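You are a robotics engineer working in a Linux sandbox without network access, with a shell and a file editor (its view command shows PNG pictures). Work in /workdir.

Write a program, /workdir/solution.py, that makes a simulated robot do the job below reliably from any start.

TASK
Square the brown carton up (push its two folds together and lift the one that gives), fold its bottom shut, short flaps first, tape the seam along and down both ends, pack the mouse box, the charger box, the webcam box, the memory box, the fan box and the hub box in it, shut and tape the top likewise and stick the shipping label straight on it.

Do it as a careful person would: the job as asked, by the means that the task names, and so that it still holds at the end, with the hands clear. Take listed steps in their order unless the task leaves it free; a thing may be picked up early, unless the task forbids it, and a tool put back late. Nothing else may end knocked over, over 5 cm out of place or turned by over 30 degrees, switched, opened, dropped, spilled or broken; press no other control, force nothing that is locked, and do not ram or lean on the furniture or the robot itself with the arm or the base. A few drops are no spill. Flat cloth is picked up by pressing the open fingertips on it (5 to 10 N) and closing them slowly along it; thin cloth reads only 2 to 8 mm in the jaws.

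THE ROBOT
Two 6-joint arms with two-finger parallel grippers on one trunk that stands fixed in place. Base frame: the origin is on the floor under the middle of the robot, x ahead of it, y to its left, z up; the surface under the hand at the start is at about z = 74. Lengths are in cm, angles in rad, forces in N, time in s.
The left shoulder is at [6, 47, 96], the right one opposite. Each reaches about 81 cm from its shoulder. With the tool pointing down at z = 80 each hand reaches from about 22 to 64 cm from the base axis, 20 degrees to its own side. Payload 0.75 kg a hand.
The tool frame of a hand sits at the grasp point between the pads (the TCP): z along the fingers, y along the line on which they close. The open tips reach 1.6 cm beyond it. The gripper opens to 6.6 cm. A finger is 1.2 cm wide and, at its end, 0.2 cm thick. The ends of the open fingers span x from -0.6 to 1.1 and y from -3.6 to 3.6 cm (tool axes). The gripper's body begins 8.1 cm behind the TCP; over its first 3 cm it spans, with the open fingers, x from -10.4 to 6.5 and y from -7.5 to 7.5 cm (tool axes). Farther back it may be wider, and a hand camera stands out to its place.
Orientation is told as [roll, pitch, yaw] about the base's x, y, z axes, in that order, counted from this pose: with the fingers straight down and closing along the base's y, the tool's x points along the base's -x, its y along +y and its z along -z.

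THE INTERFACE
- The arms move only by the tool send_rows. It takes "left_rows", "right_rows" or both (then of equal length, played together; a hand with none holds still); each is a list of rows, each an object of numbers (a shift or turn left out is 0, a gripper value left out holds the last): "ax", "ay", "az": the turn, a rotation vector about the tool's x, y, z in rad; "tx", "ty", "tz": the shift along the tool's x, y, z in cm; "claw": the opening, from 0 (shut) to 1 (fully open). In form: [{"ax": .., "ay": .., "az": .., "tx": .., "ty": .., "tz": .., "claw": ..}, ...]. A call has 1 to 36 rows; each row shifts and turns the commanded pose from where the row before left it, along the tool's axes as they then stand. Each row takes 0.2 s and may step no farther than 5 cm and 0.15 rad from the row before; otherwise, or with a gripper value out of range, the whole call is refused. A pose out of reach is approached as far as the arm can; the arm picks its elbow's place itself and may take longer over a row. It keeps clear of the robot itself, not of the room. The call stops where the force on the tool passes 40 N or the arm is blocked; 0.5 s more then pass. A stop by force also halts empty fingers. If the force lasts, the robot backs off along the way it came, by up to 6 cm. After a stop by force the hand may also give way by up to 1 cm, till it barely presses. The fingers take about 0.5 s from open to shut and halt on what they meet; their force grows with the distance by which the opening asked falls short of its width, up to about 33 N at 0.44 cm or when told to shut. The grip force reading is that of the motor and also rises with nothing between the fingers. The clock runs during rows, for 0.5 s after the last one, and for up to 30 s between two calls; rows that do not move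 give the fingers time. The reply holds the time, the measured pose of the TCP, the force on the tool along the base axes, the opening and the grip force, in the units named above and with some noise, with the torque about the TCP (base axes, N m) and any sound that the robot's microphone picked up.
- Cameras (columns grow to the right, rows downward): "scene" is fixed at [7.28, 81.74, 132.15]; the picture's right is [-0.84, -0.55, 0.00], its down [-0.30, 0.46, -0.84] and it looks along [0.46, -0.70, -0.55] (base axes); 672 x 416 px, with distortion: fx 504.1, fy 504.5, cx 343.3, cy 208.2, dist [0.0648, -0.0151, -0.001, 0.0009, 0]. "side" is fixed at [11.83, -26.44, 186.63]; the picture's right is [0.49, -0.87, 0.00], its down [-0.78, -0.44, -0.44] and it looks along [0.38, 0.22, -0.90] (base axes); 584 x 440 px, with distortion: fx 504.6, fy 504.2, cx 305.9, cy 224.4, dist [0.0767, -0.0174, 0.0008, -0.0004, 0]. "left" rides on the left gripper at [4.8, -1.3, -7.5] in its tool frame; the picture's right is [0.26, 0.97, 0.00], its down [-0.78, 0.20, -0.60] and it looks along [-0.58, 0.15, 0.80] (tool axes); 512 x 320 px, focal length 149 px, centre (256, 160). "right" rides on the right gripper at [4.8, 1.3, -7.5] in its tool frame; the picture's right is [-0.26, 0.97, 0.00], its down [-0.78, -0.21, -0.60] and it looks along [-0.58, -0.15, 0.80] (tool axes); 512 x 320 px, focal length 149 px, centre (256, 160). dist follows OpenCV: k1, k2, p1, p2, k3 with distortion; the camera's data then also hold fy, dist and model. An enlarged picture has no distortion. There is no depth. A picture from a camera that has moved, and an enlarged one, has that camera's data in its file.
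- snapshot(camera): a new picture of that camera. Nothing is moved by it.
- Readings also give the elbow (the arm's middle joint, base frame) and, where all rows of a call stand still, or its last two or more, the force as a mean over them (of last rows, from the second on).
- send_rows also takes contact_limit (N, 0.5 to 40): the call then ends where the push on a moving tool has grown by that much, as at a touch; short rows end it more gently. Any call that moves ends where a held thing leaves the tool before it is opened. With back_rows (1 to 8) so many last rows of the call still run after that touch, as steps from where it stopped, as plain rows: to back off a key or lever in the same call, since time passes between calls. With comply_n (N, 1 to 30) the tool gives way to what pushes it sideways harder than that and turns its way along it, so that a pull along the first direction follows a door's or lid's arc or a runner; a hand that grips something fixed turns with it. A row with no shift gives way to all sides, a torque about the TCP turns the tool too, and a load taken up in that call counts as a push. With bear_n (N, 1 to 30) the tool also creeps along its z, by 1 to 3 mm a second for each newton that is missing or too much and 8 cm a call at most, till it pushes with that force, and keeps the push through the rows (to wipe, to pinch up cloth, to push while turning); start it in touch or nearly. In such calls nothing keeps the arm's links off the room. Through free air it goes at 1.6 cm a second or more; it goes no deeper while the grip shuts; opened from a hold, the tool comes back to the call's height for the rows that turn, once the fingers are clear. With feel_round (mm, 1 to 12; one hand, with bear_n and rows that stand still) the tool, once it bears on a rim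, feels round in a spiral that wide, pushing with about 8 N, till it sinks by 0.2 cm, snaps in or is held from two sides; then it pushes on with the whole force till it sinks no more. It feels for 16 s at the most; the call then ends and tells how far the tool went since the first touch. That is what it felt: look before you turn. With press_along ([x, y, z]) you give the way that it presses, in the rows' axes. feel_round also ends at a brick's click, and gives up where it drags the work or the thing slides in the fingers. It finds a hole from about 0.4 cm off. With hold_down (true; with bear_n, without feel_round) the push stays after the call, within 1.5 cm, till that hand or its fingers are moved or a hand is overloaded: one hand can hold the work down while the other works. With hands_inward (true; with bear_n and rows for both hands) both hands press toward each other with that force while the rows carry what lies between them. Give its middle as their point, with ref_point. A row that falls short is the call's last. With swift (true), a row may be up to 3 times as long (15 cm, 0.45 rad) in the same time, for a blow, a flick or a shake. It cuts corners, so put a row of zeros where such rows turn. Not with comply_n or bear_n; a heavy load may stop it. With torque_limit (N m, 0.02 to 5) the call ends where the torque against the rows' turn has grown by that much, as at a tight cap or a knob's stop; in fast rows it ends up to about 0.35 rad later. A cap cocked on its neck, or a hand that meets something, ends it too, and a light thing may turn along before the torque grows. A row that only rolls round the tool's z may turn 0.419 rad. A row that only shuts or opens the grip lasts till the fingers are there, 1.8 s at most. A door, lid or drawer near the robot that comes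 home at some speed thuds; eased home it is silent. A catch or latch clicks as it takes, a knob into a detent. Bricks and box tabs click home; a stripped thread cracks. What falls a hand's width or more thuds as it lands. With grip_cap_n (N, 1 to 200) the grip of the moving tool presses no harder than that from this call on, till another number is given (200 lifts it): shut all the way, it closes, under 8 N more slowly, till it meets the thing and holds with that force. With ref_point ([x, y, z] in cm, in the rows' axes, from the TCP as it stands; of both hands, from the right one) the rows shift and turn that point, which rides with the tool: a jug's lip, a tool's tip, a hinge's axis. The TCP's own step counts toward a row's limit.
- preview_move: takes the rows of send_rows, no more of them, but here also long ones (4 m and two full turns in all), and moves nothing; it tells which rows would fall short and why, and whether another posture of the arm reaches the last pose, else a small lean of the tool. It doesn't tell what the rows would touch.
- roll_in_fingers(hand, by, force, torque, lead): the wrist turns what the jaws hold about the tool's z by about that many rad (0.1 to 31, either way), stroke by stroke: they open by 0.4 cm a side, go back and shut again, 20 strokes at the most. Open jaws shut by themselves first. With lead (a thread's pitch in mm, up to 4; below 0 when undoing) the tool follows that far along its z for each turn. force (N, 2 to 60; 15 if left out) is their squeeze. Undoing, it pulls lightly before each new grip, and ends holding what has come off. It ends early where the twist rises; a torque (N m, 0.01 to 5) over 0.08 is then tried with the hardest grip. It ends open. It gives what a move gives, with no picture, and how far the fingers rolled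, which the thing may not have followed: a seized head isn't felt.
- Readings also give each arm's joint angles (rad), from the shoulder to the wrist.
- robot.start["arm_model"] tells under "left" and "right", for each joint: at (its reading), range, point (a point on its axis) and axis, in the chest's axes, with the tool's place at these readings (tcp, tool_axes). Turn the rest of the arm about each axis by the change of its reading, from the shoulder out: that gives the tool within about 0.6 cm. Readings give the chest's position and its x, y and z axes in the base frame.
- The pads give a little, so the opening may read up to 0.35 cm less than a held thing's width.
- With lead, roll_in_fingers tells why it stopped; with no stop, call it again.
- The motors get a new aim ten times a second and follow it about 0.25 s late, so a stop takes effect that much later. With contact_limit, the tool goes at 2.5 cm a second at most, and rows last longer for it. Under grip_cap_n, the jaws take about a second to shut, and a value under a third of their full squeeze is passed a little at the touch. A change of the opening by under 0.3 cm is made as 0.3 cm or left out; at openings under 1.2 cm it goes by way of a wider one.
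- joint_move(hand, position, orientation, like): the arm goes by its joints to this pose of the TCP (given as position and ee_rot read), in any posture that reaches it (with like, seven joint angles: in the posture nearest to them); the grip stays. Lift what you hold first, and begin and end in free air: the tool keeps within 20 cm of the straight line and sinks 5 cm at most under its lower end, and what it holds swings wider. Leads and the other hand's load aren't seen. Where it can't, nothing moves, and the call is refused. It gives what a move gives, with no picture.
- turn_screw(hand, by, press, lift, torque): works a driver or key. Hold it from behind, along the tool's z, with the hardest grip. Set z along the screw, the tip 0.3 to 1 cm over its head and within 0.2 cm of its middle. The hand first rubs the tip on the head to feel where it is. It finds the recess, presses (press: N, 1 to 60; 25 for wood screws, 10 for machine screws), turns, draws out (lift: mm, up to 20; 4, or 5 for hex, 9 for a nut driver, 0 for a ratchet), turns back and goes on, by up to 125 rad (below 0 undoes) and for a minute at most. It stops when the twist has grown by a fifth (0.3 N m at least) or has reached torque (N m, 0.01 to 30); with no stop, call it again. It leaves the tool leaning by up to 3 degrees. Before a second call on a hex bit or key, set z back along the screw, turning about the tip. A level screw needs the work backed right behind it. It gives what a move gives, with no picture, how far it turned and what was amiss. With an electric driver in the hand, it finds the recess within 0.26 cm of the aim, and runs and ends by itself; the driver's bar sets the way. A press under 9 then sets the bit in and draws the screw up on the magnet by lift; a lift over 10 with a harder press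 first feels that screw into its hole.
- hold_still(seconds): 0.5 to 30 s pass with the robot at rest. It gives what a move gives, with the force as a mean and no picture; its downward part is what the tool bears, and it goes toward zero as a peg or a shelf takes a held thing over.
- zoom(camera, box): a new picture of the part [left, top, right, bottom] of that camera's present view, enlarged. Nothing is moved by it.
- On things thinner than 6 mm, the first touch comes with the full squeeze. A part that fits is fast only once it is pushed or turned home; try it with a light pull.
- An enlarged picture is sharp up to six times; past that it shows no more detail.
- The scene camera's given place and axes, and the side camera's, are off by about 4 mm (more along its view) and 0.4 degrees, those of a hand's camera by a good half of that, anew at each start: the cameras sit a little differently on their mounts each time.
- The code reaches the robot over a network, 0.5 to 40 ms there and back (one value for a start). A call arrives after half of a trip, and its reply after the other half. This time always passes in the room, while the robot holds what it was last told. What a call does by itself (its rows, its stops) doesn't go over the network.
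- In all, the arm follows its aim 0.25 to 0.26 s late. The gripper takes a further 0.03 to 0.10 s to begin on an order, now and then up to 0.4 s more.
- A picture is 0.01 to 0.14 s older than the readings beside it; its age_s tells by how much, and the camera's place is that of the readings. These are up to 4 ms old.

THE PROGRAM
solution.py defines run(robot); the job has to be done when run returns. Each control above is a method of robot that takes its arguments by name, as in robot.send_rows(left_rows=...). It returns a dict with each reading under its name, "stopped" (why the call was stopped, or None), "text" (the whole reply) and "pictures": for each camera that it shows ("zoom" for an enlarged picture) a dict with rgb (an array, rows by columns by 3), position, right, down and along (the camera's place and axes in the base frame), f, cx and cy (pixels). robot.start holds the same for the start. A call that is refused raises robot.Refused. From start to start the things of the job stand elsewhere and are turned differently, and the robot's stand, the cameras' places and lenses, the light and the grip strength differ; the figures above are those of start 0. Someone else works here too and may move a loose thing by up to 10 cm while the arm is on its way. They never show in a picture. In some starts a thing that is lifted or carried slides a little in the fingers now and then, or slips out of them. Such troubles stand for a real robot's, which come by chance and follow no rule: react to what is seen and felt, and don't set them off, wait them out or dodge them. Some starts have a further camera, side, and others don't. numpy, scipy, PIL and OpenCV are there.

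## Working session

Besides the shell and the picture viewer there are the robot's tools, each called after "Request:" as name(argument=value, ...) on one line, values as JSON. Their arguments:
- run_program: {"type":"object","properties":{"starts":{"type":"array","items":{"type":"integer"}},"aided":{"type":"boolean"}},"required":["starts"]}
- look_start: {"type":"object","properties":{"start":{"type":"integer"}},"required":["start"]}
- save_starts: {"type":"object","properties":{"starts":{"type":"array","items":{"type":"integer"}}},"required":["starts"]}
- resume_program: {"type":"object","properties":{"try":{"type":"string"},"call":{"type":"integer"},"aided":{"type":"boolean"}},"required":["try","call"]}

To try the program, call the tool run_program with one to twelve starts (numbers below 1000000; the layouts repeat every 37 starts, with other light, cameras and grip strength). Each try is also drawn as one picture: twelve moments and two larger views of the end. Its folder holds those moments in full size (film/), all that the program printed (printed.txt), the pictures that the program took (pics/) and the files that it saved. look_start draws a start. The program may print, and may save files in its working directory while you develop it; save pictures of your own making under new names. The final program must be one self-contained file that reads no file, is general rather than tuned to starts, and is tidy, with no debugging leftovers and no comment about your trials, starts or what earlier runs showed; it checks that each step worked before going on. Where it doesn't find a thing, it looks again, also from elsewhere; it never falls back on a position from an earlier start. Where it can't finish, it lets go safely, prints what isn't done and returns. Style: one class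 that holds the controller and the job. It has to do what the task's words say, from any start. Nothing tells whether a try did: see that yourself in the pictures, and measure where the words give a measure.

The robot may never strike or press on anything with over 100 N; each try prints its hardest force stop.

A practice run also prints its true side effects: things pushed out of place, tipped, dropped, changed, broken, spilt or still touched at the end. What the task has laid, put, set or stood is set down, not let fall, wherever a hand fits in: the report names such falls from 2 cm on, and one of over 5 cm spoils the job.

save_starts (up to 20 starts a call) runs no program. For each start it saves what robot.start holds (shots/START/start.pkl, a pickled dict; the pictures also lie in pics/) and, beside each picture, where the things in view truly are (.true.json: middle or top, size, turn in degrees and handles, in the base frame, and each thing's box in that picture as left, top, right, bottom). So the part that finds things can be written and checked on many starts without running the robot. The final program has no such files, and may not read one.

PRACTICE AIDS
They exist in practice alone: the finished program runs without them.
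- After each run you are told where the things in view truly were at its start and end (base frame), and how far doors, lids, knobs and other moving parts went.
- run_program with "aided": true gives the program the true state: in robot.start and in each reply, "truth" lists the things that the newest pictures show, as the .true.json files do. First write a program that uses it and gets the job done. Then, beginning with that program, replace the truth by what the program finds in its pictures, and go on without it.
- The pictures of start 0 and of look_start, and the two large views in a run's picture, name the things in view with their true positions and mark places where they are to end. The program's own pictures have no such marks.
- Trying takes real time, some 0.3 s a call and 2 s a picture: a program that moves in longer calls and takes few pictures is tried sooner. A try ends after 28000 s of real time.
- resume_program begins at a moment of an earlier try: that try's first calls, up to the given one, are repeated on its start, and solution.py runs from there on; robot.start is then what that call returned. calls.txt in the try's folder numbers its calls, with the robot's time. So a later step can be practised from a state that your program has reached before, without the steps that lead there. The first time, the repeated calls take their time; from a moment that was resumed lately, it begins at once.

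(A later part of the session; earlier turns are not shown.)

Request:
run_program(starts=[400,388,389,393,412,413,414,415,416,417,418,419], aided=true)

```text
start 400: the program ran to its end; ended at 1244 s after 880 calls; force stops 0; side effects: none; picture: runs/128_start400/film.png
truly, at the start (base frame, cm): brown carton middle [45.2, 17.3, 74.2], turned -92.0 degrees; mouse box middle [32.7, 36.4, 75.9], turned 46.0 degrees; brown carton inside top [40.7, 17.5, 82.3], turned -92.0 degrees; charger box middle [32.3, 59.6, 75.7], turned -149.0 degrees; webcam box middle [46.5, 38.4, 76.3], turned -137.0 degrees; memory box middle [54.6, 61.0, 75.0], turned 110.0 degrees; fan box middle [56.0, 36.6, 75.2], turned 7.0 degrees; hub box middle [49.0, 51.2, 75.2], turned -24.0 degrees; shipping label middle [43.2, -32.7, 81.5], turned -106.0 degrees; brown carton back bottom flap middle [35.4, 1.7, 75.1], turned to 0.0 degrees (shut 90.0, open 0.0); brown carton back wall middle [44.5, 1.4, 75.1], turned to 178.0 degrees (shut 90.0, open 0.0); brown carton front bottom flap middle [36.1, 17.7, 74.2], turned to 0.0 degrees (shut 90.0, open 0.0); brown carton left bottom flap middle [36.6, 20.7, 74.8], turned to 0.0 degrees (shut 90.0, open 0.0); brown carton left wall middle [45.3, 20.3, 74.8], turned to 2.0 degrees (shut 90.0, open 0.0); brown carton back top flap middle [53.7, 1.0, 75.1], turned to 0.0 degrees (shut 90.0, open 0.0); red tape gun middle [43.1, -16.9, 76.9], turned -2.0 degrees
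truly, at the end (base frame, cm): brown carton middle [37.1, -12.1, 79.2], turned 178.0 degrees; mouse box middle [37.2, -7.0, 76.2], turned -3.0 degrees; brown carton inside top [37.3, -3.9, 74.8], turned 178.0 degrees; charger box middle [37.7, -6.6, 79.8], turned -2.0 degrees; webcam box middle [38.1, 1.3, 76.8], turned 86.0 degrees; memory box middle [31.0, -4.9, 75.7], turned -3.0 degrees; fan box middle [44.0, -7.6, 75.9], turned 178.0 degrees; hub box middle [43.3, -1.0, 75.9], turned -5.0 degrees; shipping label middle [37.7, -8.2, 84.5], turned -95.0 degrees; label feeder middle [45.7, -33.4, 77.7], turned -106.0 degrees
truly, parts that move: brown carton back bottom flap turns from 90 (shut) to 0 (open) degrees: 0 at the start, -3.4 to 90.3 on the way, 90 at the end; brown carton back wall turns from 90 (shut) to 0 (open) degrees: 178 at the start, 45 to 178 on the way, 89.1 at the end; brown carton front bottom flap turns from 90 (shut) to 0 (open) degrees: 0 at the start, -1.2 to 90.3 on the way, 90 at the end; brown carton left bottom flap turns from 90 (shut) to 0 (open) degrees: 0 at the start, 0 to 141.9 on the way, 89.7 at the end; brown carton left wall turns from 90 (shut) to 0 (open) degrees: 2 at the start, 2 to 99.9 on the way, 90.9 at the end; brown carton back top flap turns from 90 (shut) to 0 (open) degrees: 0 at the start, -155.1 to 90.3 on the way, 90.2 at the end; brown carton left top flap turns from 90 (shut) to 0 (open) degrees: 0 at the start, 0 to 146.2 on the way, 89.9 at the end; brown carton front top flap turns from 90 (shut) to 0 (open) degrees: 0 at the start, -152.8 to 90.3 on the way, 90.2 at the end

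start 388: the program ran to its end; ended at 1215 s after 850 calls; force stops 0; side effects: none; picture: runs/128_start388/film.png
truly, at the start (base frame, cm): brown carton middle [39.7, 4.2, 74.2], turned -82.0 degrees; mouse box middle [33.6, 25.1, 75.9], turned -134.0 degrees; brown carton inside top [35.2, 3.5, 82.3], turned -82.0 degrees; charger box middle [67.0, 28.7, 75.7], turned 20.0 degrees; webcam box middle [54.6, 21.1, 76.3], turned 82.0 degrees; memory box middle [36.2, 38.2, 75.0], turned 90.0 degrees; fan box middle [52.5, 29.7, 75.2], turned 177.0 degrees; hub box middle [44.5, 24.7, 75.2], turned 158.0 degrees; shipping label middle [54.1, -50.1, 81.5], turned -54.0 degrees; brown carton left top flap middle [47.9, 8.4, 74.8], turned to 0.0 degrees (shut 90.0, open 0.0); brown carton left wall middle [39.2, 7.2, 74.8], turned to 2.0 degrees (shut 90.0, open 0.0); brown carton back bottom flap middle [32.8, -12.9, 75.1], turned to 0.0 degrees (shut 90.0, open 0.0); brown carton front top flap middle [48.7, 5.4, 74.2], turned to 0.0 degrees (shut 90.0, open 0.0); brown carton left bottom flap middle [30.6, 5.9, 74.8], turned to 0.0 degrees (shut 90.0, open 0.0); brown carton front bottom flap middle [30.6, 2.9, 74.2], turned to 0.0 degrees (shut 90.0, open 0.0); brown carton right bottom flap middle [33.7, -15.9, 74.5], turned to -0.0 degrees (shut 90.0, open 0.0)
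truly, at the end (base frame, cm): brown carton middle [37.7, -13.4, 79.2], turned 179.0 degrees; mouse box middle [37.8, -8.1, 76.2], turned -1.0 degrees; brown carton inside top [37.8, -5.2, 74.8], turned 179.0 degrees; charger box middle [38.1, -8.0, 79.8], turned 179.0 degrees; webcam box middle [38.3, 0.2, 76.8], turned -92.0 degrees; memory box middle [31.4, -6.9, 75.7], turned -179.0 degrees; fan box middle [44.7, -9.3, 75.9], turned 0.0 degrees; hub box middle [43.8, -2.2, 75.9], turned 177.0 degrees; shipping label middle [38.2, -9.1, 84.5], turned -89.0 degrees; label feeder middle [56.2, -48.6, 77.7], turned -54.0 degrees; red tape gun middle [43.1, -30.1, 76.9], turned 6.0 degrees
truly, parts that move: brown carton left top flap turns from 90 (shut) to 0 (open) degrees: 0 at the start, 0 to 144.7 on the way, 89.9 at the end; brown carton left wall turns from 90 (shut) to 0 (open) degrees: 2 at the start, 2 to 95.9 on the way, 90.5 at the end; brown carton back bottom flap turns from 90 (shut) to 0 (open) degrees: 0 at the start, -3.4 to 90.3 on the way, 90 at the end; brown carton front top flap turns from 90 (shut) to 0 (open) degrees: 0 at the start, -153.9 to 90.3 on the way, 90.2 at the end; brown carton left bottom flap turns from 90 (shut) to 0 (open) degrees: 0 at the start, 0 to 142.2 on the way, 89.7 at the end; brown carton front bottom flap turns from 90 (shut) to 0 (open) degrees: 0 at the start, -1.1 to 90.3 on the way, 90 at the end; brown carton right bottom flap turns from 90 (shut) to 0 (open) degrees: -0 at the start, -0 to 142.3 on the way, 89.7 at the end; brown carton back wall turns from 90 (shut) to 0 (open) degrees: 178 at the start, 45 to 178 on the way, 89.5 at the end

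start 389: the program ran to its end; ended at 1224 s after 835 calls; force stops 0; side effects: none; picture: runs/128_start389/film.png
truly, at the start (base frame, cm): brown carton middle [29.0, 15.2, 74.2], turned -82.0 degrees; mouse box middle [58.6, 12.4, 75.9], turned 23.0 degrees; brown carton inside top [24.6, 14.6, 82.3], turned -82.0 degrees; charger box middle [38.5, 45.0, 75.7], turned 37.0 degrees; webcam box middle [52.2, -2.4, 76.3], turned -170.0 degrees; memory box middle [55.6, 53.1, 75.0], turned -70.0 degrees; fan box middle [41.4, 32.0, 75.2], turned 136.0 degrees; hub box middle [58.3, 42.4, 75.2], turned -130.0 degrees; shipping label middle [43.7, -37.6, 81.5], turned -109.0 degrees; brown carton left top flap middle [37.3, 19.3, 74.8], turned to 0.0 degrees (shut 90.0, open 0.0); brown carton back wall middle [31.1, -0.7, 75.1], turned to 178.0 degrees (shut 90.0, open 0.0); brown carton left wall middle [28.6, 18.2, 74.8], turned to 2.0 degrees (shut 90.0, open 0.0); brown carton back bottom flap middle [22.1, -1.9, 75.1], turned to 0.0 degrees (shut 90.0, open 0.0); brown carton front top flap middle [38.1, 16.4, 74.2], turned to 0.0 degrees (shut 90.0, open 0.0); brown carton back top flap middle [40.2, 0.5, 75.1], turned to 0.0 degrees (shut 90.0, open 0.0); brown carton right top flap middle [40.2, -2.5, 74.5], turned to -0.0 degrees (shut 90.0, open 0.0)
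truly, at the end (base frame, cm): brown carton middle [37.0, -11.6, 79.2], turned 179.0 degrees; mouse box middle [36.9, -6.5, 76.2], turned 179.0 degrees; brown carton inside top [37.1, -3.4, 74.8], turned 179.0 degrees; charger box middle [37.0, -6.1, 79.8], turned 179.0 degrees; webcam box middle [37.4, 1.9, 77.0], turned 87.0 degrees; memory box middle [30.7, -4.7, 75.7], turned -1.0 degrees; fan box middle [43.8, -7.4, 75.9], turned -90.0 degrees; hub box middle [42.9, -0.1, 75.9], turned -4.0 degrees; shipping label middle [37.6, -7.4, 84.5], turned -90.0 degrees; label feeder middle [46.2, -38.4, 77.7], turned -109.0 degrees
truly, parts that move: brown carton left top flap turns from 90 (shut) to 0 (open) degrees: 0 at the start, 0 to 146 on the way, 89.9 at the end; brown carton back wall turns from 90 (shut) to 0 (open) degrees: 178 at the start, 45 to 178 on the way, 89.5 at the end; brown carton left wall turns from 90 (shut) to 0 (open) degrees: 2 at the start, 2 to 99.7 on the way, 90.5 at the end; brown carton back bottom flap turns from 90 (shut) to 0 (open) degrees: 0 at the start, -3.1 to 90.3 on the way, 90 at the end; brown carton front top flap turns from 90 (shut) to 0 (open) degrees: 0 at the start, -152.6 to 90.3 on the way, 90.2 at the end; brown carton back top flap turns from 90 (shut) to 0 (open) degrees: 0 at the start, -149.5 to 90.3 on the way, 90.2 at the end; brown carton right top flap turns from 90 (shut) to 0 (open) degrees: -0 at the start, -0 to 144.8 on the way, 89.9 at the end; brown carton front bottom flap turns from 90 (shut) to 0 (open) degrees: 0 at the start, -1.2 to 90.3 on the way, 90 at the end

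start 393: the program ran to its end; ended at 1292 s after 890 calls; force stops 0; side effects: none; picture: runs/128_start393/film.png
truly, at the start (base frame, cm): brown carton middle [32.9, 5.0, 74.2], turned -71.0 degrees; mouse box middle [36.3, 25.4, 75.9], turned -112.0 degrees; brown carton inside top [28.7, 3.6, 82.3], turned -71.0 degrees; charger box middle [30.2, 39.8, 75.7], turned -144.0 degrees; webcam box middle [51.9, 42.7, 76.3], turned -151.0 degrees; memory box middle [63.7, 35.4, 75.0], turned 159.0 degrees; fan box middle [58.0, 16.6, 75.2], turned 65.0 degrees; hub box middle [48.3, 20.9, 75.2], turned -58.0 degrees; shipping label middle [54.4, -45.6, 81.5], turned -67.0 degrees; brown carton back wall middle [38.2, -10.1, 75.1], turned to 178.0 degrees (shut 90.0, open 0.0); brown carton back bottom flap middle [29.5, -13.1, 75.1], turned to 0.0 degrees (shut 90.0, open 0.0); brown carton back top flap middle [46.8, -7.1, 75.1], turned to 0.0 degrees (shut 90.0, open 0.0); brown carton right top flap middle [47.4, -10.1, 74.5], turned to -0.0 degrees (shut 90.0, open 0.0); brown carton front bottom flap middle [24.3, 2.1, 74.2], turned to 0.0 degrees (shut 90.0, open 0.0); brown carton left wall middle [32.0, 7.9, 74.8], turned to 2.0 degrees (shut 90.0, open 0.0); brown carton left bottom flap middle [23.7, 5.0, 74.8], turned to 0.0 degrees (shut 90.0, open 0.0)
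truly, at the end (base frame, cm): brown carton middle [36.5, -13.2, 79.2], turned 178.0 degrees; mouse box middle [36.8, -8.0, 76.2], turned -2.0 degrees; brown carton inside top [36.9, -5.1, 74.8], turned 178.0 degrees; charger box middle [37.0, -7.6, 79.8], turned -3.0 degrees; webcam box middle [37.8, 0.2, 77.0], turned 85.0 degrees; memory box middle [30.6, -6.4, 75.7], turned 177.0 degrees; fan box middle [43.6, -9.4, 75.9], turned 87.0 degrees; hub box middle [42.9, -2.0, 75.9], turned 176.0 degrees; shipping label middle [37.5, -9.3, 84.5], turned -93.0 degrees; label feeder middle [56.8, -44.6, 77.7], turned -67.0 degrees; red tape gun middle [43.1, -25.5, 76.9], turned 3.0 degrees
truly, parts that move: brown carton back wall turns from 90 (shut) to 0 (open) degrees: 178 at the start, 45 to 178 on the way, 89 at the end; brown carton back bottom flap turns from 90 (shut) to 0 (open) degrees: 0 at the start, -2.9 to 90.3 on the way, 90 at the end; brown carton back top flap turns from 90 (shut) to 0 (open) degrees: 0 at the start, -153.2 to 90.3 on the way, 90.2 at the end; brown carton right top flap turns from 90 (shut) to 0 (open) degrees: -0 at the start, -0 to 147.4 on the way, 89.9 at the end; brown carton front bottom flap turns from 90 (shut) to 0 (open) degrees: 0 at the start, -0.6 to 90.3 on the way, 90 at the end; brown carton left wall turns from 90 (shut) to 0 (open) degrees: 2 at the start, 2 to 97.5 on the way, 91 at the end; brown carton left bottom flap turns from 90 (shut) to 0 (open) degrees: 0 at the start, 0 to 142.2 on the way, 89.7 at the end; brown carton left top flap turns from 90 (shut) to 0 (open) degrees: 0 at the start, 0 to 146 on the way, 89.9 at the end

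start 412: the program ran to its end; ended at 1262 s after 866 calls; force stops 0; side effects: none; picture: runs/128_start412/film.png
truly, at the start (base frame, cm): brown carton middle [41.7, -3.6, 74.2], turned -82.0 degrees; mouse box middle [34.0, 18.5, 75.9], turned 46.0 degrees; brown carton inside top [37.3, -4.2, 82.3], turned -82.0 degrees; charger box middle [35.3, 33.2, 75.7], turned -143.0 degrees; webcam box middle [60.9, 9.8, 76.3], turned 8.0 degrees; memory box middle [54.3, 34.9, 75.0], turned -154.0 degrees; fan box middle [51.9, 13.5, 75.2], turned -48.0 degrees; hub box middle [69.4, 30.0, 75.2], turned 24.0 degrees; shipping label middle [48.9, -55.9, 81.5], turned -86.0 degrees; brown carton back bottom flap middle [34.9, -20.7, 75.1], turned to 0.0 degrees (shut 90.0, open 0.0); brown carton front bottom flap middle [32.7, -4.9, 74.2], turned to 0.0 degrees (shut 90.0, open 0.0); brown carton left bottom flap middle [32.6, -1.8, 74.8], turned to 0.0 degrees (shut 90.0, open 0.0); brown carton left wall middle [41.3, -0.6, 74.8], turned to 2.0 degrees (shut 90.0, open 0.0); brown carton back wall middle [43.9, -19.4, 75.1], turned to 178.0 degrees (shut 90.0, open 0.0); brown carton left top flap middle [49.9, 0.6, 74.8], turned to 0.0 degrees (shut 90.0, open 0.0); brown carton back top flap middle [53.0, -18.2, 75.1], turned to 0.0 degrees (shut 90.0, open 0.0)
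truly, at the end (base frame, cm): brown carton middle [37.3, -13.1, 79.2], turned -180.0 degrees; mouse box middle [37.2, -8.1, 76.2], turned -180.0 degrees; brown carton inside top [37.3, -4.9, 74.8], turned -180.0 degrees; charger box middle [37.3, -7.6, 79.8], turned 0.0 degrees; webcam box middle [37.7, 0.4, 77.0], turned -92.0 degrees; memory box middle [31.0, -6.3, 75.7], turned -1.0 degrees; fan box middle [44.3, -8.8, 75.9], turned -89.0 degrees; hub box middle [43.2, -1.5, 75.9], turned 2.0 degrees; shipping label middle [37.6, -8.9, 84.5], turned -89.0 degrees; label feeder middle [51.4, -55.8, 77.7], turned -86.0 degrees; red tape gun middle [50.1, -40.2, 76.9], turned 5.0 degrees
truly, parts that move: brown carton back bottom flap turns from 90 (shut) to 0 (open) degrees: 0 at the start, -2.6 to 90.3 on the way, 90 at the end; brown carton front bottom flap turns from 90 (shut) to 0 (open) degrees: 0 at the start, -1.4 to 90.3 on the way, 90 at the end; brown carton left bottom flap turns from 90 (shut) to 0 (open) degrees: 0 at the start, 0 to 142.5 on the way, 89.7 at the end; brown carton left wall turns from 90 (shut) to 0 (open) degrees: 2 at the start, 2 to 99.5 on the way, 90.2 at the end; brown carton back wall turns from 90 (shut) to 0 (open) degrees: 178 at the start, 45 to 178 on the way, 89.8 at the end; brown carton left top flap turns from 90 (shut) to 0 (open) degrees: 0 at the start, 0 to 145.7 on the way, 89.9 at the end; brown carton back top flap turns from 90 (shut) to 0 (open) degrees: 0 at the start, -150.5 to 90.3 on the way, 90.2 at the end; brown carton front top flap turns from 90 (shut) to 0 (open) degrees: 0 at the start, -149.9 to 90.3 on the way, 90.2 at the end

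start 413: the program ran to its end; ended at 1206 s after 842 calls; force stops 0; side effects: none; picture: runs/128_start413/film.png
truly, at the start (base frame, cm): brown carton middle [43.0, 13.0, 74.2], turned -90.0 degrees; mouse box middle [49.8, 50.6, 75.9], turned -77.0 degrees; brown carton inside top [38.5, 13.0, 82.3], turned -90.0 degrees; charger box middle [32.5, 31.7, 75.7], turned 103.0 degrees; webcam box middle [48.8, 29.0, 76.3], turned 131.0 degrees; memory box middle [64.0, 42.2, 75.0], turned 107.0 degrees; fan box middle [36.4, 49.2, 75.2], turned 29.0 degrees; hub box middle [64.3, 8.3, 75.2], turned -172.0 degrees; shipping label middle [53.5, -37.5, 81.5], turned -90.0 degrees; brown carton back bottom flap middle [33.9, -3.0, 75.1], turned to 0.0 degrees (shut 90.0, open 0.0); brown carton right bottom flap middle [34.3, -6.0, 74.5], turned to -0.0 degrees (shut 90.0, open 0.0); brown carton back wall middle [43.0, -3.0, 75.1], turned to 178.0 degrees (shut 90.0, open 0.0); brown carton front bottom flap middle [33.9, 13.0, 74.2], turned to 0.0 degrees (shut 90.0, open 0.0); brown carton left bottom flap middle [34.3, 16.0, 74.8], turned to 0.0 degrees (shut 90.0, open 0.0); brown carton left wall middle [43.0, 16.0, 74.8], turned to 2.0 degrees (shut 90.0, open 0.0); brown carton back top flap middle [52.1, -3.0, 75.1], turned to 0.0 degrees (shut 90.0, open 0.0)
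truly, at the end (base frame, cm): brown carton middle [37.1, -12.7, 79.2], turned 180.0 degrees; mouse box middle [37.0, -7.6, 76.2], turned -1.0 degrees; brown carton inside top [37.1, -4.5, 74.8], turned 180.0 degrees; charger box middle [37.2, -6.7, 79.8], turned 179.0 degrees; webcam box middle [37.6, 0.9, 77.0], turned -92.0 degrees; memory box middle [30.7, -6.0, 75.7], turned 180.0 degrees; fan box middle [44.1, -8.4, 75.9], turned 89.0 degrees; hub box middle [43.0, -1.3, 75.9], turned 1.0 degrees; shipping label middle [37.3, -8.6, 84.5], turned -90.0 degrees; label feeder middle [56.1, -37.5, 77.7], turned -90.0 degrees
truly, parts that move: brown carton back bottom flap turns from 90 (shut) to 0 (open) degrees: 0 at the start, -3 to 90.3 on the way, 90 at the end; brown carton right bottom flap turns from 90 (shut) to 0 (open) degrees: -0 at the start, -0 to 141.9 on the way, 89.7 at the end; brown carton back wall turns from 90 (shut) to 0 (open) degrees: 178 at the start, 45 to 178 on the way, 89.1 at the end; brown carton front bottom flap turns from 90 (shut) to 0 (open) degrees: 0 at the start, -1.2 to 90.3 on the way, 90 at the end; brown carton left bottom flap turns from 90 (shut) to 0 (open) degrees: 0 at the start, 0 to 143.6 on the way, 89.7 at the end; brown carton left wall turns from 90 (shut) to 0 (open) degrees: 2 at the start, 2 to 99.3 on the way, 90.9 at the end; brown carton back top flap turns from 90 (shut) to 0 (open) degrees: 0 at the start, -149.9 to 90.3 on the way, 90.2 at the end; brown carton left top flap turns from 90 (shut) to 0 (open) degrees: 0 at the start, 0 to 144.7 on the way, 89.9 at the end

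start 414: the program ran to its end; ended at 1199 s after 810 calls; force stops 0; side effects: none; picture: runs/128_start414/film.png
truly, at the start (base frame, cm): brown carton middle [38.3, 10.3, 74.2], turned -70.0 degrees; mouse box middle [47.6, 34.5, 75.9], turned -76.0 degrees; brown carton inside top [34.1, 8.8, 82.3], turned -70.0 degrees; charger box middle [32.4, 45.8, 75.7], turned 35.0 degrees; webcam box middle [61.7, 29.9, 76.3], turned -133.0 degrees; memory box middle [44.0, 44.7, 75.0], turned -122.0 degrees; fan box middle [53.6, 48.5, 75.2], turned -87.0 degrees; hub box middle [60.6, 19.7, 75.2], turned -98.0 degrees; shipping label middle [61.9, -39.9, 81.5], turned -82.0 degrees; brown carton back bottom flap middle [35.1, -7.8, 75.1], turned to 0.0 degrees (shut 90.0, open 0.0); brown carton front bottom flap middle [29.7, 7.3, 74.2], turned to 0.0 degrees (shut 90.0, open 0.0); brown carton left bottom flap middle [29.1, 10.2, 74.8], turned to 0.0 degrees (shut 90.0, open 0.0); brown carton right bottom flap middle [36.4, -10.5, 74.5], turned to -0.0 degrees (shut 90.0, open 0.0); brown carton back wall middle [43.7, -4.7, 75.1], turned to 178.0 degrees (shut 90.0, open 0.0); brown carton left wall middle [37.3, 13.2, 74.8], turned to 2.0 degrees (shut 90.0, open 0.0); brown carton right wall middle [44.7, -7.6, 74.5], turned to 2.0 degrees (shut 90.0, open 0.0)
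truly, at the end (base frame, cm): brown carton middle [37.4, -13.3, 79.2], turned 179.0 degrees; mouse box middle [37.7, -8.1, 76.2], turned -1.0 degrees; charger box middle [37.7, -7.6, 79.8], turned 178.0 degrees; webcam box middle [38.1, 0.3, 77.0], turned 87.0 degrees; memory box middle [31.4, -6.4, 75.7], turned -1.0 degrees; fan box middle [44.5, -9.1, 75.9], turned -89.0 degrees; hub box middle [43.7, -1.9, 75.9], turned 2.0 degrees; shipping label middle [37.9, -9.0, 84.5], turned -91.0 degrees; red tape gun middle [41.5, -31.5, 76.9], turned 1.0 degrees
truly, parts that move: brown carton back bottom flap turns from 90 (shut) to 0 (open) degrees: 0 at the start, -3.4 to 90.3 on the way, 90 at the end; brown carton front bottom flap turns from 90 (shut) to 0 (open) degrees: 0 at the start, -1.2 to 90.3 on the way, 90 at the end; brown carton left bottom flap turns from 90 (shut) to 0 (open) degrees: 0 at the start, 0 to 142.5 on the way, 89.7 at the end; brown carton right bottom flap turns from 90 (shut) to 0 (open) degrees: -0 at the start, -0 to 141 on the way, 89.7 at the end; brown carton back wall turns from 90 (shut) to 0 (open) degrees: 178 at the start, 45 to 178 on the way, 89.2 at the end; brown carton left wall turns from 90 (shut) to 0 (open) degrees: 2 at the start, 2 to 99.7 on the way, 90.8 at the end; brown carton right wall turns from 90 (shut) to 0 (open) degrees: 2 at the start, 2 to 135 on the way, 90.8 at the end; brown carton left top flap turns from 90 (shut) to 0 (open) degrees: 0 at the start, 0 to 146.1 on the way, 89.9 at the end

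start 415: the program ran to its end; ended at 1240 s after 840 calls; force stops 0; side effects: none; picture: runs/128_start415/film.png
truly, at the start (base frame, cm): brown carton middle [43.0, 8.0, 74.2], turned -90.0 degrees; mouse box middle [33.2, 27.2, 75.9], turned 12.0 degrees; brown carton inside top [38.5, 8.0, 82.3], turned -90.0 degrees; charger box middle [30.3, 40.2, 75.7], turned 48.0 degrees; webcam box middle [51.0, 28.0, 76.3], turned -36.0 degrees; memory box middle [66.5, 32.8, 75.0], turned 133.0 degrees; fan box middle [45.7, 41.0, 75.2], turned 129.0 degrees; hub box middle [63.4, 43.7, 75.2], turned 66.0 degrees; shipping label middle [53.5, -42.5, 81.5], turned -90.0 degrees; brown carton back bottom flap middle [33.9, -8.0, 75.1], turned to 0.0 degrees (shut 90.0, open 0.0); brown carton right bottom flap middle [34.3, -11.0, 74.5], turned to -0.0 degrees (shut 90.0, open 0.0); brown carton back wall middle [43.0, -8.0, 75.1], turned to 178.0 degrees (shut 90.0, open 0.0); brown carton front bottom flap middle [33.9, 8.0, 74.2], turned to 0.0 degrees (shut 90.0, open 0.0); brown carton left bottom flap middle [34.3, 11.0, 74.8], turned to 0.0 degrees (shut 90.0, open 0.0); brown carton left wall middle [43.0, 11.0, 74.8], turned to 2.0 degrees (shut 90.0, open 0.0); brown carton right wall middle [43.0, -11.0, 74.5], turned to 2.0 degrees (shut 90.0, open 0.0)
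truly, at the end (base frame, cm): brown carton middle [37.5, -13.2, 79.2], turned 179.0 degrees; mouse box middle [37.5, -8.2, 76.2], turned 179.0 degrees; brown carton inside top [37.6, -5.0, 74.8], turned 179.0 degrees; charger box middle [37.8, -7.7, 79.8], turned 179.0 degrees; webcam box middle [38.3, 0.4, 76.8], turned 89.0 degrees; memory box middle [31.4, -6.6, 75.7], turned 179.0 degrees; fan box middle [44.5, -9.2, 75.9], turned -94.0 degrees; hub box middle [44.1, -2.3, 75.9], turned 178.0 degrees; shipping label middle [38.0, -9.2, 84.5], turned -90.0 degrees; label feeder middle [56.1, -42.5, 77.7], turned -90.0 degrees; red tape gun middle [45.2, -27.3, 76.9], turned 1.0 degrees
truly, parts that move: brown carton back bottom flap turns from 90 (shut) to 0 (open) degrees: 0 at the start, -3.3 to 90.3 on the way, 90 at the end; brown carton right bottom flap turns from 90 (shut) to 0 (open) degrees: -0 at the start, -0 to 142.7 on the way, 89.7 at the end; brown carton back wall turns from 90 (shut) to 0 (open) degrees: 178 at the start, 45 to 178 on the way, 89.2 at the end; brown carton front bottom flap turns from 90 (shut) to 0 (open) degrees: 0 at the start, -1 to 90.3 on the way, 90 at the end; brown carton left bottom flap turns from 90 (shut) to 0 (open) degrees: 0 at the start, 0 to 144 on the way, 89.7 at the end; brown carton left wall turns from 90 (shut) to 0 (open) degrees: 2 at the start, 2 to 98.3 on the way, 90.8 at the end; brown carton right wall turns from 90 (shut) to 0 (open) degrees: 2 at the start, 2 to 135 on the way, 90.8 at the end; brown carton left top flap turns from 90 (shut) to 0 (open) degrees: 0 at the start, 0 to 143.8 on the way, 89.9 at the end

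start 416: the program ran to its end; ended at 1239 s after 884 calls; force stops 0; side effects: none; picture: runs/128_start416/film.png
truly, at the start (base frame, cm): brown carton middle [41.0, 15.2, 74.2], turned -82.0 degrees; mouse box middle [39.3, 37.2, 75.9], turned 123.0 degrees; brown carton inside top [36.5, 14.7, 82.3], turned -82.0 degrees; charger box middle [37.7, 55.3, 75.7], turned -169.0 degrees; webcam box middle [62.6, 10.3, 76.3], turned -96.0 degrees; memory box middle [67.7, 36.6, 75.0], turned -47.0 degrees; fan box middle [51.8, 38.1, 75.2], turned -90.0 degrees; hub box middle [54.6, 57.9, 75.2], turned 49.0 degrees; shipping label middle [47.3, -32.7, 81.5], turned -85.0 degrees; brown carton back bottom flap middle [34.0, -1.8, 75.1], turned to 0.0 degrees (shut 90.0, open 0.0); brown carton front bottom flap middle [31.9, 14.0, 74.2], turned to 0.0 degrees (shut 90.0, open 0.0); brown carton back wall middle [43.1, -0.6, 75.1], turned to 178.0 degrees (shut 90.0, open 0.0); brown carton left bottom flap middle [31.9, 17.1, 74.8], turned to 0.0 degrees (shut 90.0, open 0.0); brown carton left wall middle [40.6, 18.2, 74.8], turned to 2.0 degrees (shut 90.0, open 0.0); brown carton back top flap middle [52.1, 0.6, 75.1], turned to 0.0 degrees (shut 90.0, open 0.0); brown carton front top flap middle [50.0, 16.4, 74.2], turned to 0.0 degrees (shut 90.0, open 0.0)
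truly, at the end (base frame, cm): brown carton middle [37.8, -11.3, 79.2], turned 178.0 degrees; mouse box middle [38.2, -6.3, 76.2], turned 178.0 degrees; brown carton inside top [38.1, -3.1, 74.8], turned 178.0 degrees; charger box middle [38.2, -6.0, 79.8], turned -2.0 degrees; webcam box middle [38.7, 2.2, 77.0], turned 87.0 degrees; memory box middle [31.7, -4.5, 75.7], turned -2.0 degrees; fan box middle [45.1, -7.6, 75.9], turned 87.0 degrees; hub box middle [44.3, -0.4, 75.9], turned -6.0 degrees; shipping label middle [38.1, -7.4, 84.5], turned -91.0 degrees; label feeder middle [49.9, -32.5, 77.7], turned -85.0 degrees
truly, parts that move: brown carton back bottom flap turns from 90 (shut) to 0 (open) degrees: 0 at the start, -2.7 to 90.3 on the way, 90 at the end; brown carton front bottom flap turns from 90 (shut) to 0 (open) degrees: 0 at the start, -1.2 to 90.3 on the way, 90 at the end; brown carton back wall turns from 90 (shut) to 0 (open) degrees: 178 at the start, 45 to 178 on the way, 89.8 at the end; brown carton left bottom flap turns from 90 (shut) to 0 (open) degrees: 0 at the start, 0 to 142.8 on the way, 89.7 at the end; brown carton left wall turns from 90 (shut) to 0 (open) degrees: 2 at the start, 2 to 98.8 on the way, 90.2 at the end; brown carton back top flap turns from 90 (shut) to 0 (open) degrees: 0 at the start, -151.3 to 90.3 on the way, 90.2 at the end; brown carton front top flap turns from 90 (shut) to 0 (open) degrees: 0 at the start, -150.2 to 90.3 on the way, 90.2 at the end; brown carton left top flap turns from 90 (shut) to 0 (open) degrees: 0 at the start, 0 to 146.1 on the way, 89.9 at the end

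start 417: the program ran to its end; ended at 1251 s after 854 calls; force stops 0; side effects: none; picture: runs/128_start417/film.png
truly, at the start (base frame, cm): brown carton middle [41.1, 10.6, 74.2], turned -91.0 degrees; mouse box middle [70.8, 46.6, 75.9], turned 119.0 degrees; brown carton inside top [36.6, 10.7, 82.3], turned -91.0 degrees; charger box middle [42.2, 31.9, 75.7], turned 55.0 degrees; webcam box middle [52.8, 47.9, 76.3], turned -32.0 degrees; memory box middle [36.9, 43.9, 75.0], turned -102.0 degrees; fan box middle [61.3, 27.3, 75.2], turned -67.0 degrees; hub box middle [70.7, 33.9, 75.2], turned 109.0 degrees; shipping label middle [62.4, -37.4, 81.5], turned -89.0 degrees; brown carton back bottom flap middle [31.7, -5.3, 75.1], turned to 0.0 degrees (shut 90.0, open 0.0); brown carton right bottom flap middle [32.1, -8.3, 74.5], turned to -0.0 degrees (shut 90.0, open 0.0); brown carton back wall middle [40.9, -5.4, 75.1], turned to 178.0 degrees (shut 90.0, open 0.0); brown carton right wall middle [40.8, -8.4, 74.5], turned to 2.0 degrees (shut 90.0, open 0.0); brown carton left bottom flap middle [32.4, 13.7, 74.8], turned to 0.0 degrees (shut 90.0, open 0.0); brown carton front bottom flap middle [31.9, 10.7, 74.2], turned to 0.0 degrees (shut 90.0, open 0.0); brown carton left wall middle [41.1, 13.6, 74.8], turned to 2.0 degrees (shut 90.0, open 0.0)
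truly, at the end (base frame, cm): brown carton middle [37.0, -10.8, 79.2], turned 179.0 degrees; mouse box middle [37.3, -5.8, 76.2], turned 178.0 degrees; brown carton inside top [37.1, -2.6, 74.8], turned 179.0 degrees; charger box middle [37.3, -5.2, 79.8], turned 178.0 degrees; webcam box middle [38.0, 2.6, 77.0], turned 86.0 degrees; memory box middle [31.2, -3.7, 75.7], turned 179.0 degrees; fan box middle [44.5, -6.9, 75.9], turned 89.0 degrees; hub box middle [43.8, 0.7, 75.9], turned 177.0 degrees; shipping label middle [37.5, -6.3, 84.5], turned -90.0 degrees
truly, parts that move: brown carton back bottom flap turns from 90 (shut) to 0 (open) degrees: 0 at the start, -3 to 90.3 on the way, 90 at the end; brown carton right bottom flap turns from 90 (shut) to 0 (open) degrees: -0 at the start, -0 to 142.2 on the way, 89.7 at the end; brown carton back wall turns from 90 (shut) to 0 (open) degrees: 178 at the start, 45 to 178 on the way, 87.8 at the end; brown carton right wall turns from 90 (shut) to 0 (open) degrees: 2 at the start, 2 to 135 on the way, 92.2 at the end; brown carton left bottom flap turns from 90 (shut) to 0 (open) degrees: 0 at the start, 0 to 143.6 on the way, 89.7 at the end; brown carton front bottom flap turns from 90 (shut) to 0 (open) degrees: 0 at the start, -1 to 90.3 on the way, 90 at the end; brown carton left wall turns from 90 (shut) to 0 (open) degrees: 2 at the start, 2 to 100.6 on the way, 92.2 at the end; brown carton back top flap turns from 90 (shut) to 0 (open) degrees: 0 at the start, -151.7 to 90.3 on the way, 90.2 at the end

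start 418: the program ran to its end; ended at 1241 s after 843 calls; force stops 0; side effects: none; picture: runs/128_start418/film.png
truly, at the start (base frame, cm): brown carton middle [43.0, 13.0, 74.2], turned -90.0 degrees; mouse box middle [31.7, 37.5, 75.9], turned -166.0 degrees; brown carton inside top [38.5, 13.0, 82.3], turned -90.0 degrees; charger box middle [34.0, 50.0, 75.7], turned -77.0 degrees; webcam box middle [46.8, 29.4, 76.3], turned -106.0 degrees; memory box middle [62.6, 34.1, 75.0], turned -77.0 degrees; fan box middle [65.3, 11.9, 75.2], turned 164.0 degrees; hub box middle [56.7, 46.6, 75.2], turned -32.0 degrees; shipping label middle [53.5, -37.5, 81.5], turned -90.0 degrees; brown carton back bottom flap middle [33.9, -3.0, 75.1], turned to 0.0 degrees (shut 90.0, open 0.0); brown carton front bottom flap middle [33.9, 13.0, 74.2], turned to 0.0 degrees (shut 90.0, open 0.0); brown carton back wall middle [43.0, -3.0, 75.1], turned to 178.0 degrees (shut 90.0, open 0.0); brown carton left bottom flap middle [34.3, 16.0, 74.8], turned to 0.0 degrees (shut 90.0, open 0.0); brown carton left wall middle [43.0, 16.0, 74.8], turned to 2.0 degrees (shut 90.0, open 0.0); brown carton back top flap middle [52.1, -3.0, 75.1], turned to 0.0 degrees (shut 90.0, open 0.0); brown carton front top flap middle [52.1, 13.0, 74.2], turned to 0.0 degrees (shut 90.0, open 0.0)
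truly, at the end (base frame, cm): brown carton middle [37.0, -13.3, 79.2], turned 178.0 degrees; mouse box middle [37.1, -8.1, 76.2], turned -2.0 degrees; brown carton inside top [37.2, -5.1, 74.8], turned 178.0 degrees; charger box middle [37.5, -7.6, 79.8], turned -2.0 degrees; webcam box middle [38.0, 0.2, 77.0], turned 87.0 degrees; memory box middle [30.9, -6.2, 75.7], turned -3.0 degrees; fan box middle [44.0, -9.1, 75.9], turned 177.0 degrees; hub box middle [43.6, -2.4, 75.9], turned -6.0 degrees; shipping label middle [37.3, -9.1, 84.5], turned -91.0 degrees; label feeder middle [56.1, -37.5, 77.7], turned -90.0 degrees
truly, parts that move: brown carton back bottom flap turns from 90 (shut) to 0 (open) degrees: 0 at the start, -3.3 to 90.3 on the way, 90 at the end; brown carton front bottom flap turns from 90 (shut) to 0 (open) degrees: 0 at the start, -1.3 to 90.3 on the way, 90 at the end; brown carton back wall turns from 90 (shut) to 0 (open) degrees: 178 at the start, 45 to 178 on the way, 88.2 at the end; brown carton left bottom flap turns from 90 (shut) to 0 (open) degrees: 0 at the start, 0 to 143.1 on the way, 89.7 at the end; brown carton left wall turns from 90 (shut) to 0 (open) degrees: 2 at the start, 2 to 99.8 on the way, 91.8 at the end; brown carton back top flap turns from 90 (shut) to 0 (open) degrees: 0 at the start, -152.2 to 90.3 on the way, 90.2 at the end; brown carton front top flap turns from 90 (shut) to 0 (open) degrees: 0 at the start, -151.1 to 90.3 on the way, 90.2 at the end; brown carton left top flap turns from 90 (shut) to 0 (open) degrees: 0 at the start, 0 to 146.1 on the way, 89.9 at the end

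start 419: the program ran to its end; ended at 1295 s after 898 calls; force stops 0; side effects: none; picture: runs/128_start419/film.png
truly, at the start (base frame, cm): brown carton middle [42.7, 14.2, 74.2], turned -79.0 degrees; mouse box middle [45.2, 34.8, 75.9], turned -5.0 degrees; brown carton inside top [38.3, 13.4, 82.3], turned -79.0 degrees; charger box middle [37.0, 39.4, 75.7], turned 168.0 degrees; webcam box middle [60.9, 26.9, 76.3], turned 173.0 degrees; memory box middle [56.4, 44.4, 75.0], turned 91.0 degrees; fan box middle [64.3, 8.5, 75.2], turned 72.0 degrees; hub box middle [50.3, 56.2, 75.2], turned 157.0 degrees; shipping label middle [57.4, -37.9, 81.5], turned -97.0 degrees; brown carton back bottom flap middle [36.8, -3.2, 75.1], turned to 0.0 degrees (shut 90.0, open 0.0); brown carton right bottom flap middle [37.8, -6.1, 74.5], turned to -0.0 degrees (shut 90.0, open 0.0); brown carton front bottom flap middle [33.7, 12.5, 74.2], turned to 0.0 degrees (shut 90.0, open 0.0); brown carton back wall middle [45.8, -1.5, 75.1], turned to 178.0 degrees (shut 90.0, open 0.0); brown carton left bottom flap middle [33.6, 15.5, 74.8], turned to 0.0 degrees (shut 90.0, open 0.0); brown carton left wall middle [42.1, 17.2, 74.8], turned to 2.0 degrees (shut 90.0, open 0.0); brown carton right wall middle [46.3, -4.5, 74.5], turned to 2.0 degrees (shut 90.0, open 0.0)
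truly, at the end (base frame, cm): brown carton middle [37.5, -11.9, 79.2], turned 180.0 degrees; mouse box middle [37.2, -6.9, 76.2], turned 180.0 degrees; brown carton inside top [37.5, -3.8, 74.8], turned 180.0 degrees; charger box middle [37.5, -6.4, 79.8], turned 180.0 degrees; webcam box middle [37.8, 1.5, 77.0], turned 88.0 degrees; memory box middle [31.1, -5.1, 75.7], turned 0.0 degrees; fan box middle [44.1, -7.8, 75.9], turned 0.0 degrees; hub box middle [43.6, -0.5, 75.9], turned 180.0 degrees; shipping label middle [37.8, -7.5, 84.5], turned -90.0 degrees
truly, parts that move: brown carton back bottom flap turns from 90 (shut) to 0 (open) degrees: 0 at the start, -3.2 to 90.3 on the way, 90 at the end; brown carton right bottom flap turns from 90 (shut) to 0 (open) degrees: -0 at the start, -0 to 141.2 on the way, 89.7 at the end; brown carton front bottom flap turns from 90 (shut) to 0 (open) degrees: 0 at the start, -1.2 to 90.3 on the way, 90 at the end; brown carton back wall turns from 90 (shut) to 0 (open) degrees: 178 at the start, 45 to 178 on the way, 89.7 at the end; brown carton left bottom flap turns from 90 (shut) to 0 (open) degrees: 0 at the start, 0 to 142.2 on the way, 89.7 at the end; brown carton left wall turns from 90 (shut) to 0 (open) degrees: 2 at the start, 2 to 98.3 on the way, 90.3 at the end; brown carton right wall turns from 90 (shut) to 0 (open) degrees: 2 at the start, 2 to 135 on the way, 90.3 at the end; brown carton left top flap turns from 90 (shut) to 0 (open) degrees: 0 at the start, 0 to 145.7 on the way, 89.9 at the end
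Trouble: the arm stopped short (stopped in row 3 (left hand): the held thing left the tool; the commanded pose is now the measured one)
```

```bash
cd /workdir && ./sm 128; W=150 H=110 python3 ver.py 128; python3 x/pins.py 128 | tail -15; python3 x/skew.py 128 | tail -30
```

```text
== 128_start388: STEP 20 take the hands away  call 850 t 1214 real 1121 | END call 850 t 1214 real 1121
   823 MISS feeder feeder [ 54.22 -49.82  81.5 ] yaw 36.8 q0.64 c-0.06 moved 0.2 | err [-1.88 -1.72 -9.8 ] -0.2 | peel_label:2121
== 128_start389: STEP 20 take the hands away  call 835 t 1223 real 1150 | END call 835 t 1223 real 1150
   92 MISS mouse mouse [59.74 15.01 75.9 ] yaw -67.8 q0.70 c0.32 moved 2.7 | err [ 2.04 -3.89  0.  ] -0.8 tilt 0 | close_in:1297 take_box:1462 move_box:1535
   811 MISS feeder feeder [ 43.82 -37.94  81.5 ] yaw -19.3 q0.62 c0.04 moved 0.4 | err [-2.78  0.46 -9.7 ] -1.3 | peel_label:2121
== 128_start393: STEP 20 take the hands away  call 890 t 1291 real 1195 | END call 890 t 1291 real 1195
   569 MISS webcam webcam [49.81 41.2  76.3 ] yaw -87.3 q0.45 c0.04 moved 2.8 | err [-1.69  5.4   0.  ] -30.3 tilt 0 | hover:1286 close_in:1294 take_box:1462
   862 MISS feeder feeder [ 54.33 -45.57  81.5 ] yaw 22.3 q0.57 c-0.06 moved 0.1 | err [-2.77 -1.07 -9.7 ] 0.3 | peel_label:2121
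== 128_start400: STEP 20 take the hands away  call 880 t 1243 real 1185 | END call 880 t 1243 real 1185
   615 MISS mouse mouse [44.67 69.53 75.9 ] yaw -149.7 q0.72 c0.43 moved 5.8 | err [-1.33 -0.67  0.  ] 0.3 tilt 0 | hover:1286 close_in:1294 take_box:1462
   853 MISS feeder feeder [ 43.19 -32.69  81.5 ] yaw -16.5 q0.59 c0.00 moved 0.0 | err [-2.71  0.91 -9.6 ] 3.5 | peel_label:2121
== 128_start412: STEP 20 take the hands away  call 865 t 1261 real 1152 | END call 865 t 1261 real 1152
  REFUSED joint_move it found no way there; nothing moved
   840 MISS feeder feeder [ 48.87 -56.07  81.5 ] yaw 4.5 q0.59 c-0.06 moved 0.2 | err [ -2.83  -0.57 -10.2 ] -0.5 | peel_label:2121
== 128_start413: STEP 20 take the hands away  call 842 t 1205 real 1118 | END call 842 t 1205 real 1118
   816 MISS feeder feeder [ 53.65 -37.31  81.5 ] yaw 0.2 q0.60 c-0.25 moved 0.1 | err [-2.15  0.29 -9.8 ] 1.2 | peel_label:2121
== 128_start414: STEP 20 take the hands away  call 810 t 1198 real 1086 | END call 810 t 1198 real 1086
   781 MISS feeder feeder [ 61.96 -39.47  81.5 ] yaw 8.7 q0.57 c0.04 moved 0.1 | err [-2.64 -0.07 -9.9 ] 0.7 | peel_label:2121
== 128_start415: STEP 20 take the hands away  call 840 t 1239 real 1113 | END call 840 t 1239 real 1113
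   814 MISS feeder feeder [ 53.5  -42.32  81.5 ] yaw -0.0 q0.67 c0.04 moved 0.0 | err [-2.7   0.28 -9.6 ] -0.0 | peel_label:2121
== 128_start416: STEP 20 take the hands away  call 884 t 1238 real 1147 | END call 884 t 1238 real 1147
   858 MISS feeder feeder [ 47.22 -32.91  81.5 ] yaw 5.3 q0.56 c0.01 moved 0.1 | err [ -2.58  -0.31 -10.1 ] -0.7 | peel_label:2121
== 128_start417: STEP 20 take the hands away  call 854 t 1250 real 1156 | END call 854 t 1250 real 1156
   827 MISS feeder feeder [ 62.11 -37.27  81.5 ] yaw 1.4 q0.69 c0.01 moved 0.0 | err [-2.79 -0.17 -9.5 ] -0.6 | peel_label:2121
== 128_start418: STEP 20 take the hands away  call 843 t 1240 real 1135 | END call 843 t 1240 real 1135
   816 MISS feeder feeder [ 53.58 -37.4   81.5 ] yaw 0.2 q0.66 c-0.09 moved 0.0 | err [ -2.52   0.3  -10.1 ] 0.2 | peel_label:2121
== 128_start419: STEP 20 take the hands away  call 897 t 1294 real 1175 | END call 897 t 1294 real 1175
  REFUSED joint_move it found no way there; nothing moved
  STOPPED 488 stopped in row 3 (left hand): the held thing left the tool; the commanded pose is now the measured one
ERROR 9 488 RuntimeError('the arm stopped short (stopped in row 3 (left hand): the held thing left the tool; the commanded pose is now the measured one)') ['pack:1565', 'take_box:1475', 'move:1075', 'heed:965']
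   496 MISS fan fan [35.05 54.68 78.4 ] yaw -48.2 q0.73 c0.10 moved 2.3 | err [-0.95 -0.42  3.2 ] -2.2 tilt 0 | <genexpr>:1245 spot_fallen:1246 find_fallen:1276
   496 MISS fan fan [35.56 53.8  79.7 ] yaw -44.5 q0.63 c0.13 moved 2.7 | err [-0.44 -1.3   4.5 ] 1.5 tilt 0 | <genexpr>:1245 spot_fallen:1246 find_fallen:1276
   496 MISS fan fan [37.05 56.23 77.25] yaw -74.7 q0.84 c0.10 moved 4.7 | err [1.05 1.13 2.05] -28.7 tilt 0 | <genexpr>:1245 spot_fallen:1246 find_fallen:1276
2.7 128_start418 [1.8 2. ] dyaw 1.4 ang 63.->-2. lag [ 0.57 -0.62  1.18] z 76.01
2.7 128_start393 [1.7 2.1] dyaw 1.0 ang 64.->-2. lag [ 0.56 -0.59  1.18] z 76.01
2.7 128_start413 [1.6 2.2] dyaw 1.2 ang 63.->-2. lag [ 0.5  -0.63  1.16] z 75.99
2.7 128_start417 [1.6 2.2] dyaw 1.4 ang 63.->-3. lag [ 0.49 -0.55  1.1 ] z 75.93
2.8 128_start388 [1.7 2.2] dyaw 1.4 ang 64.->-2. lag [ 0.54 -0.52  1.19] z 76.02
2.8 128_start419 [1.7 2.2] dyaw 3.5 ang 64.->-2. lag [ 0.35 -0.46  1.14] z 75.97
2.9 128_start389 [1.8 2.3] dyaw 1.5 ang 64.->-2. lag [ 0.61 -0.6   1.19] z 76.02
2.7 128_start412 [1.8 2. ] dyaw 1.2 ang 65.->-2. lag [ 0.47 -0.66  1.16] z 75.99
2.7 128_start418 [1.8 2. ] dyaw 1.4 ang 63.->-2. lag [ 0.57 -0.62  1.18] z 76.01
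2.7 128_start393 [1.7 2.1] dyaw 1.0 ang 64.->-2. lag [ 0.56 -0.59  1.18] z 76.01
2.7 128_start413 [1.6 2.2] dyaw 1.2 ang 63.->-2. lag [ 0.5  -0.63  1.16] z 75.99
2.7 128_start417 [1.6 2.2] dyaw 1.4 ang 63.->-3. lag [ 0.49 -0.55  1.1 ] z 75.93
2.8 128_start388 [1.7 2.2] dyaw 1.4 ang 64.->-2. lag [ 0.54 -0.52  1.19] z 76.02
2.8 128_start419 [1.7 2.2] dyaw 3.5 ang 64.->-2. lag [ 0.35 -0.46  1.14] z 75.97
2.9 128_start389 [1.8 2.3] dyaw 1.5 ang 64.->-2. lag [ 0.61 -0.6   1.19] z 76.02
24
skew 1.6 128_start418 5  c[37.85 -7.3 ] yaw -0.1 zup -1.3 w 2.71 slid[ 0.46 -0.02  0.16] [-1.1 -2.1 -0.2] tries 1 rips 3 [0.37 0.37 0.38]
skew 2.8 128_start415 16 c[37.98 -5.96] yaw -0.3 zup -1.8 w 2.46 slid[ 0.43 -0.19  0.14] [ 0.9 -2.  -0.7] tries 1 rips 3 [0.44 0.4  0.37]
skew 3.1 128_start393 5  c[37.45 -6.77] yaw -0.6 zup 0.7 w 2.50 slid[ 0.42 -0.06  0.27] [ 1.5 -1.9  0.1] tries 1 rips 3 [0.36 0.35 0.36]
skew 3.2 128_start415 5  c[37.89 -6.64] yaw -0.2 zup -0.5 w 2.55 slid[ 0.59 -0.24  0.12] [ 1.1 -1.8 -0.5] tries 1 rips 3 [0.41 0.4  0.41]
skew 3.4 128_start393 16 c[37.53 -6.13] yaw -0.3 zup -0.7 w 2.48 slid[ 0.63 -0.15  0.23] [ 0.8 -2.1  0.1] tries 2 rips 2 [0.38 0.35 0.33]
skew 3.5 128_start413 16 c[37.45 -4.91] yaw 0.5 zup -0.6 w 2.83 slid[ 0.6   0.07 -0.05] [-1.  -0.3  1.1] tries 1 rips 3 [0.41 0.38 0.37]
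skew 3.5 128_start419 5  c[37.92 -5.09] yaw -0.6 zup -1.9 w 2.85 slid[ 0.48 -0.01  0.11] [-2.9  0.4  0.8] tries 2 rips 3 [0.38 0.38 0.37]
skew 3.7 128_start414 5  c[37.59 -6.56] yaw -0.4 zup 0.0 w 2.45 slid[ 0.55 -0.22  0.17] [ 1.4 -2.1 -0.8] tries 1 rips 3 [0.38 0.37 0.37]
skew 3.9 128_start419 16 c[38.07 -4.62] yaw 0.6 zup -2.5 w 2.89 slid[ 0.48  0.09 -0.  ] [-2.3 -0.2  1.7] tries 1 rips 4 [0.41 0.37 0.34]
skew 4.1 128_start389 16 c[37.67 -3.96] yaw 0.0 zup -0.5 w 2.44 slid[ 0.54 -0.23  0.02] [ 1.8 -1.  -0.2] tries 1 rips 3 [0.37 0.34 0.3 ]
skew 4.2 128_start416 5  c[37.89 -4.85] yaw 0.0 zup -0.5 w 2.42 slid[ 0.48 -0.03  0.09] [ 0.1 -1.3 -0.2] tries 1 rips 3 [0.4  0.39 0.38]
skew 4.2 128_start400 16 c[37.76 -4.87] yaw 0.6 zup -1.6 w 2.81 slid[ 0.43  0.06 -0.19] [-0.6  0.8  1.2] tries 1 rips 3 [0.38 0.35 0.33]
skew 4.3 128_start416 16 c[38.18 -4.2 ] yaw 0.5 zup -0.7 w 2.51 slid[ 0.67 -0.05  0.1 ] [ 0.4 -1.7  0.3] tries 1 rips 3 [0.42 0.37 0.33]
skew 4.4 128_start414 16 c[38.04 -5.75] yaw 0.5 zup -0.7 w 2.45 slid[ 0.37 -0.1   0.15] [ 0.5 -2.3  0.2] tries 1 rips 3 [0.39 0.36 0.34]
```

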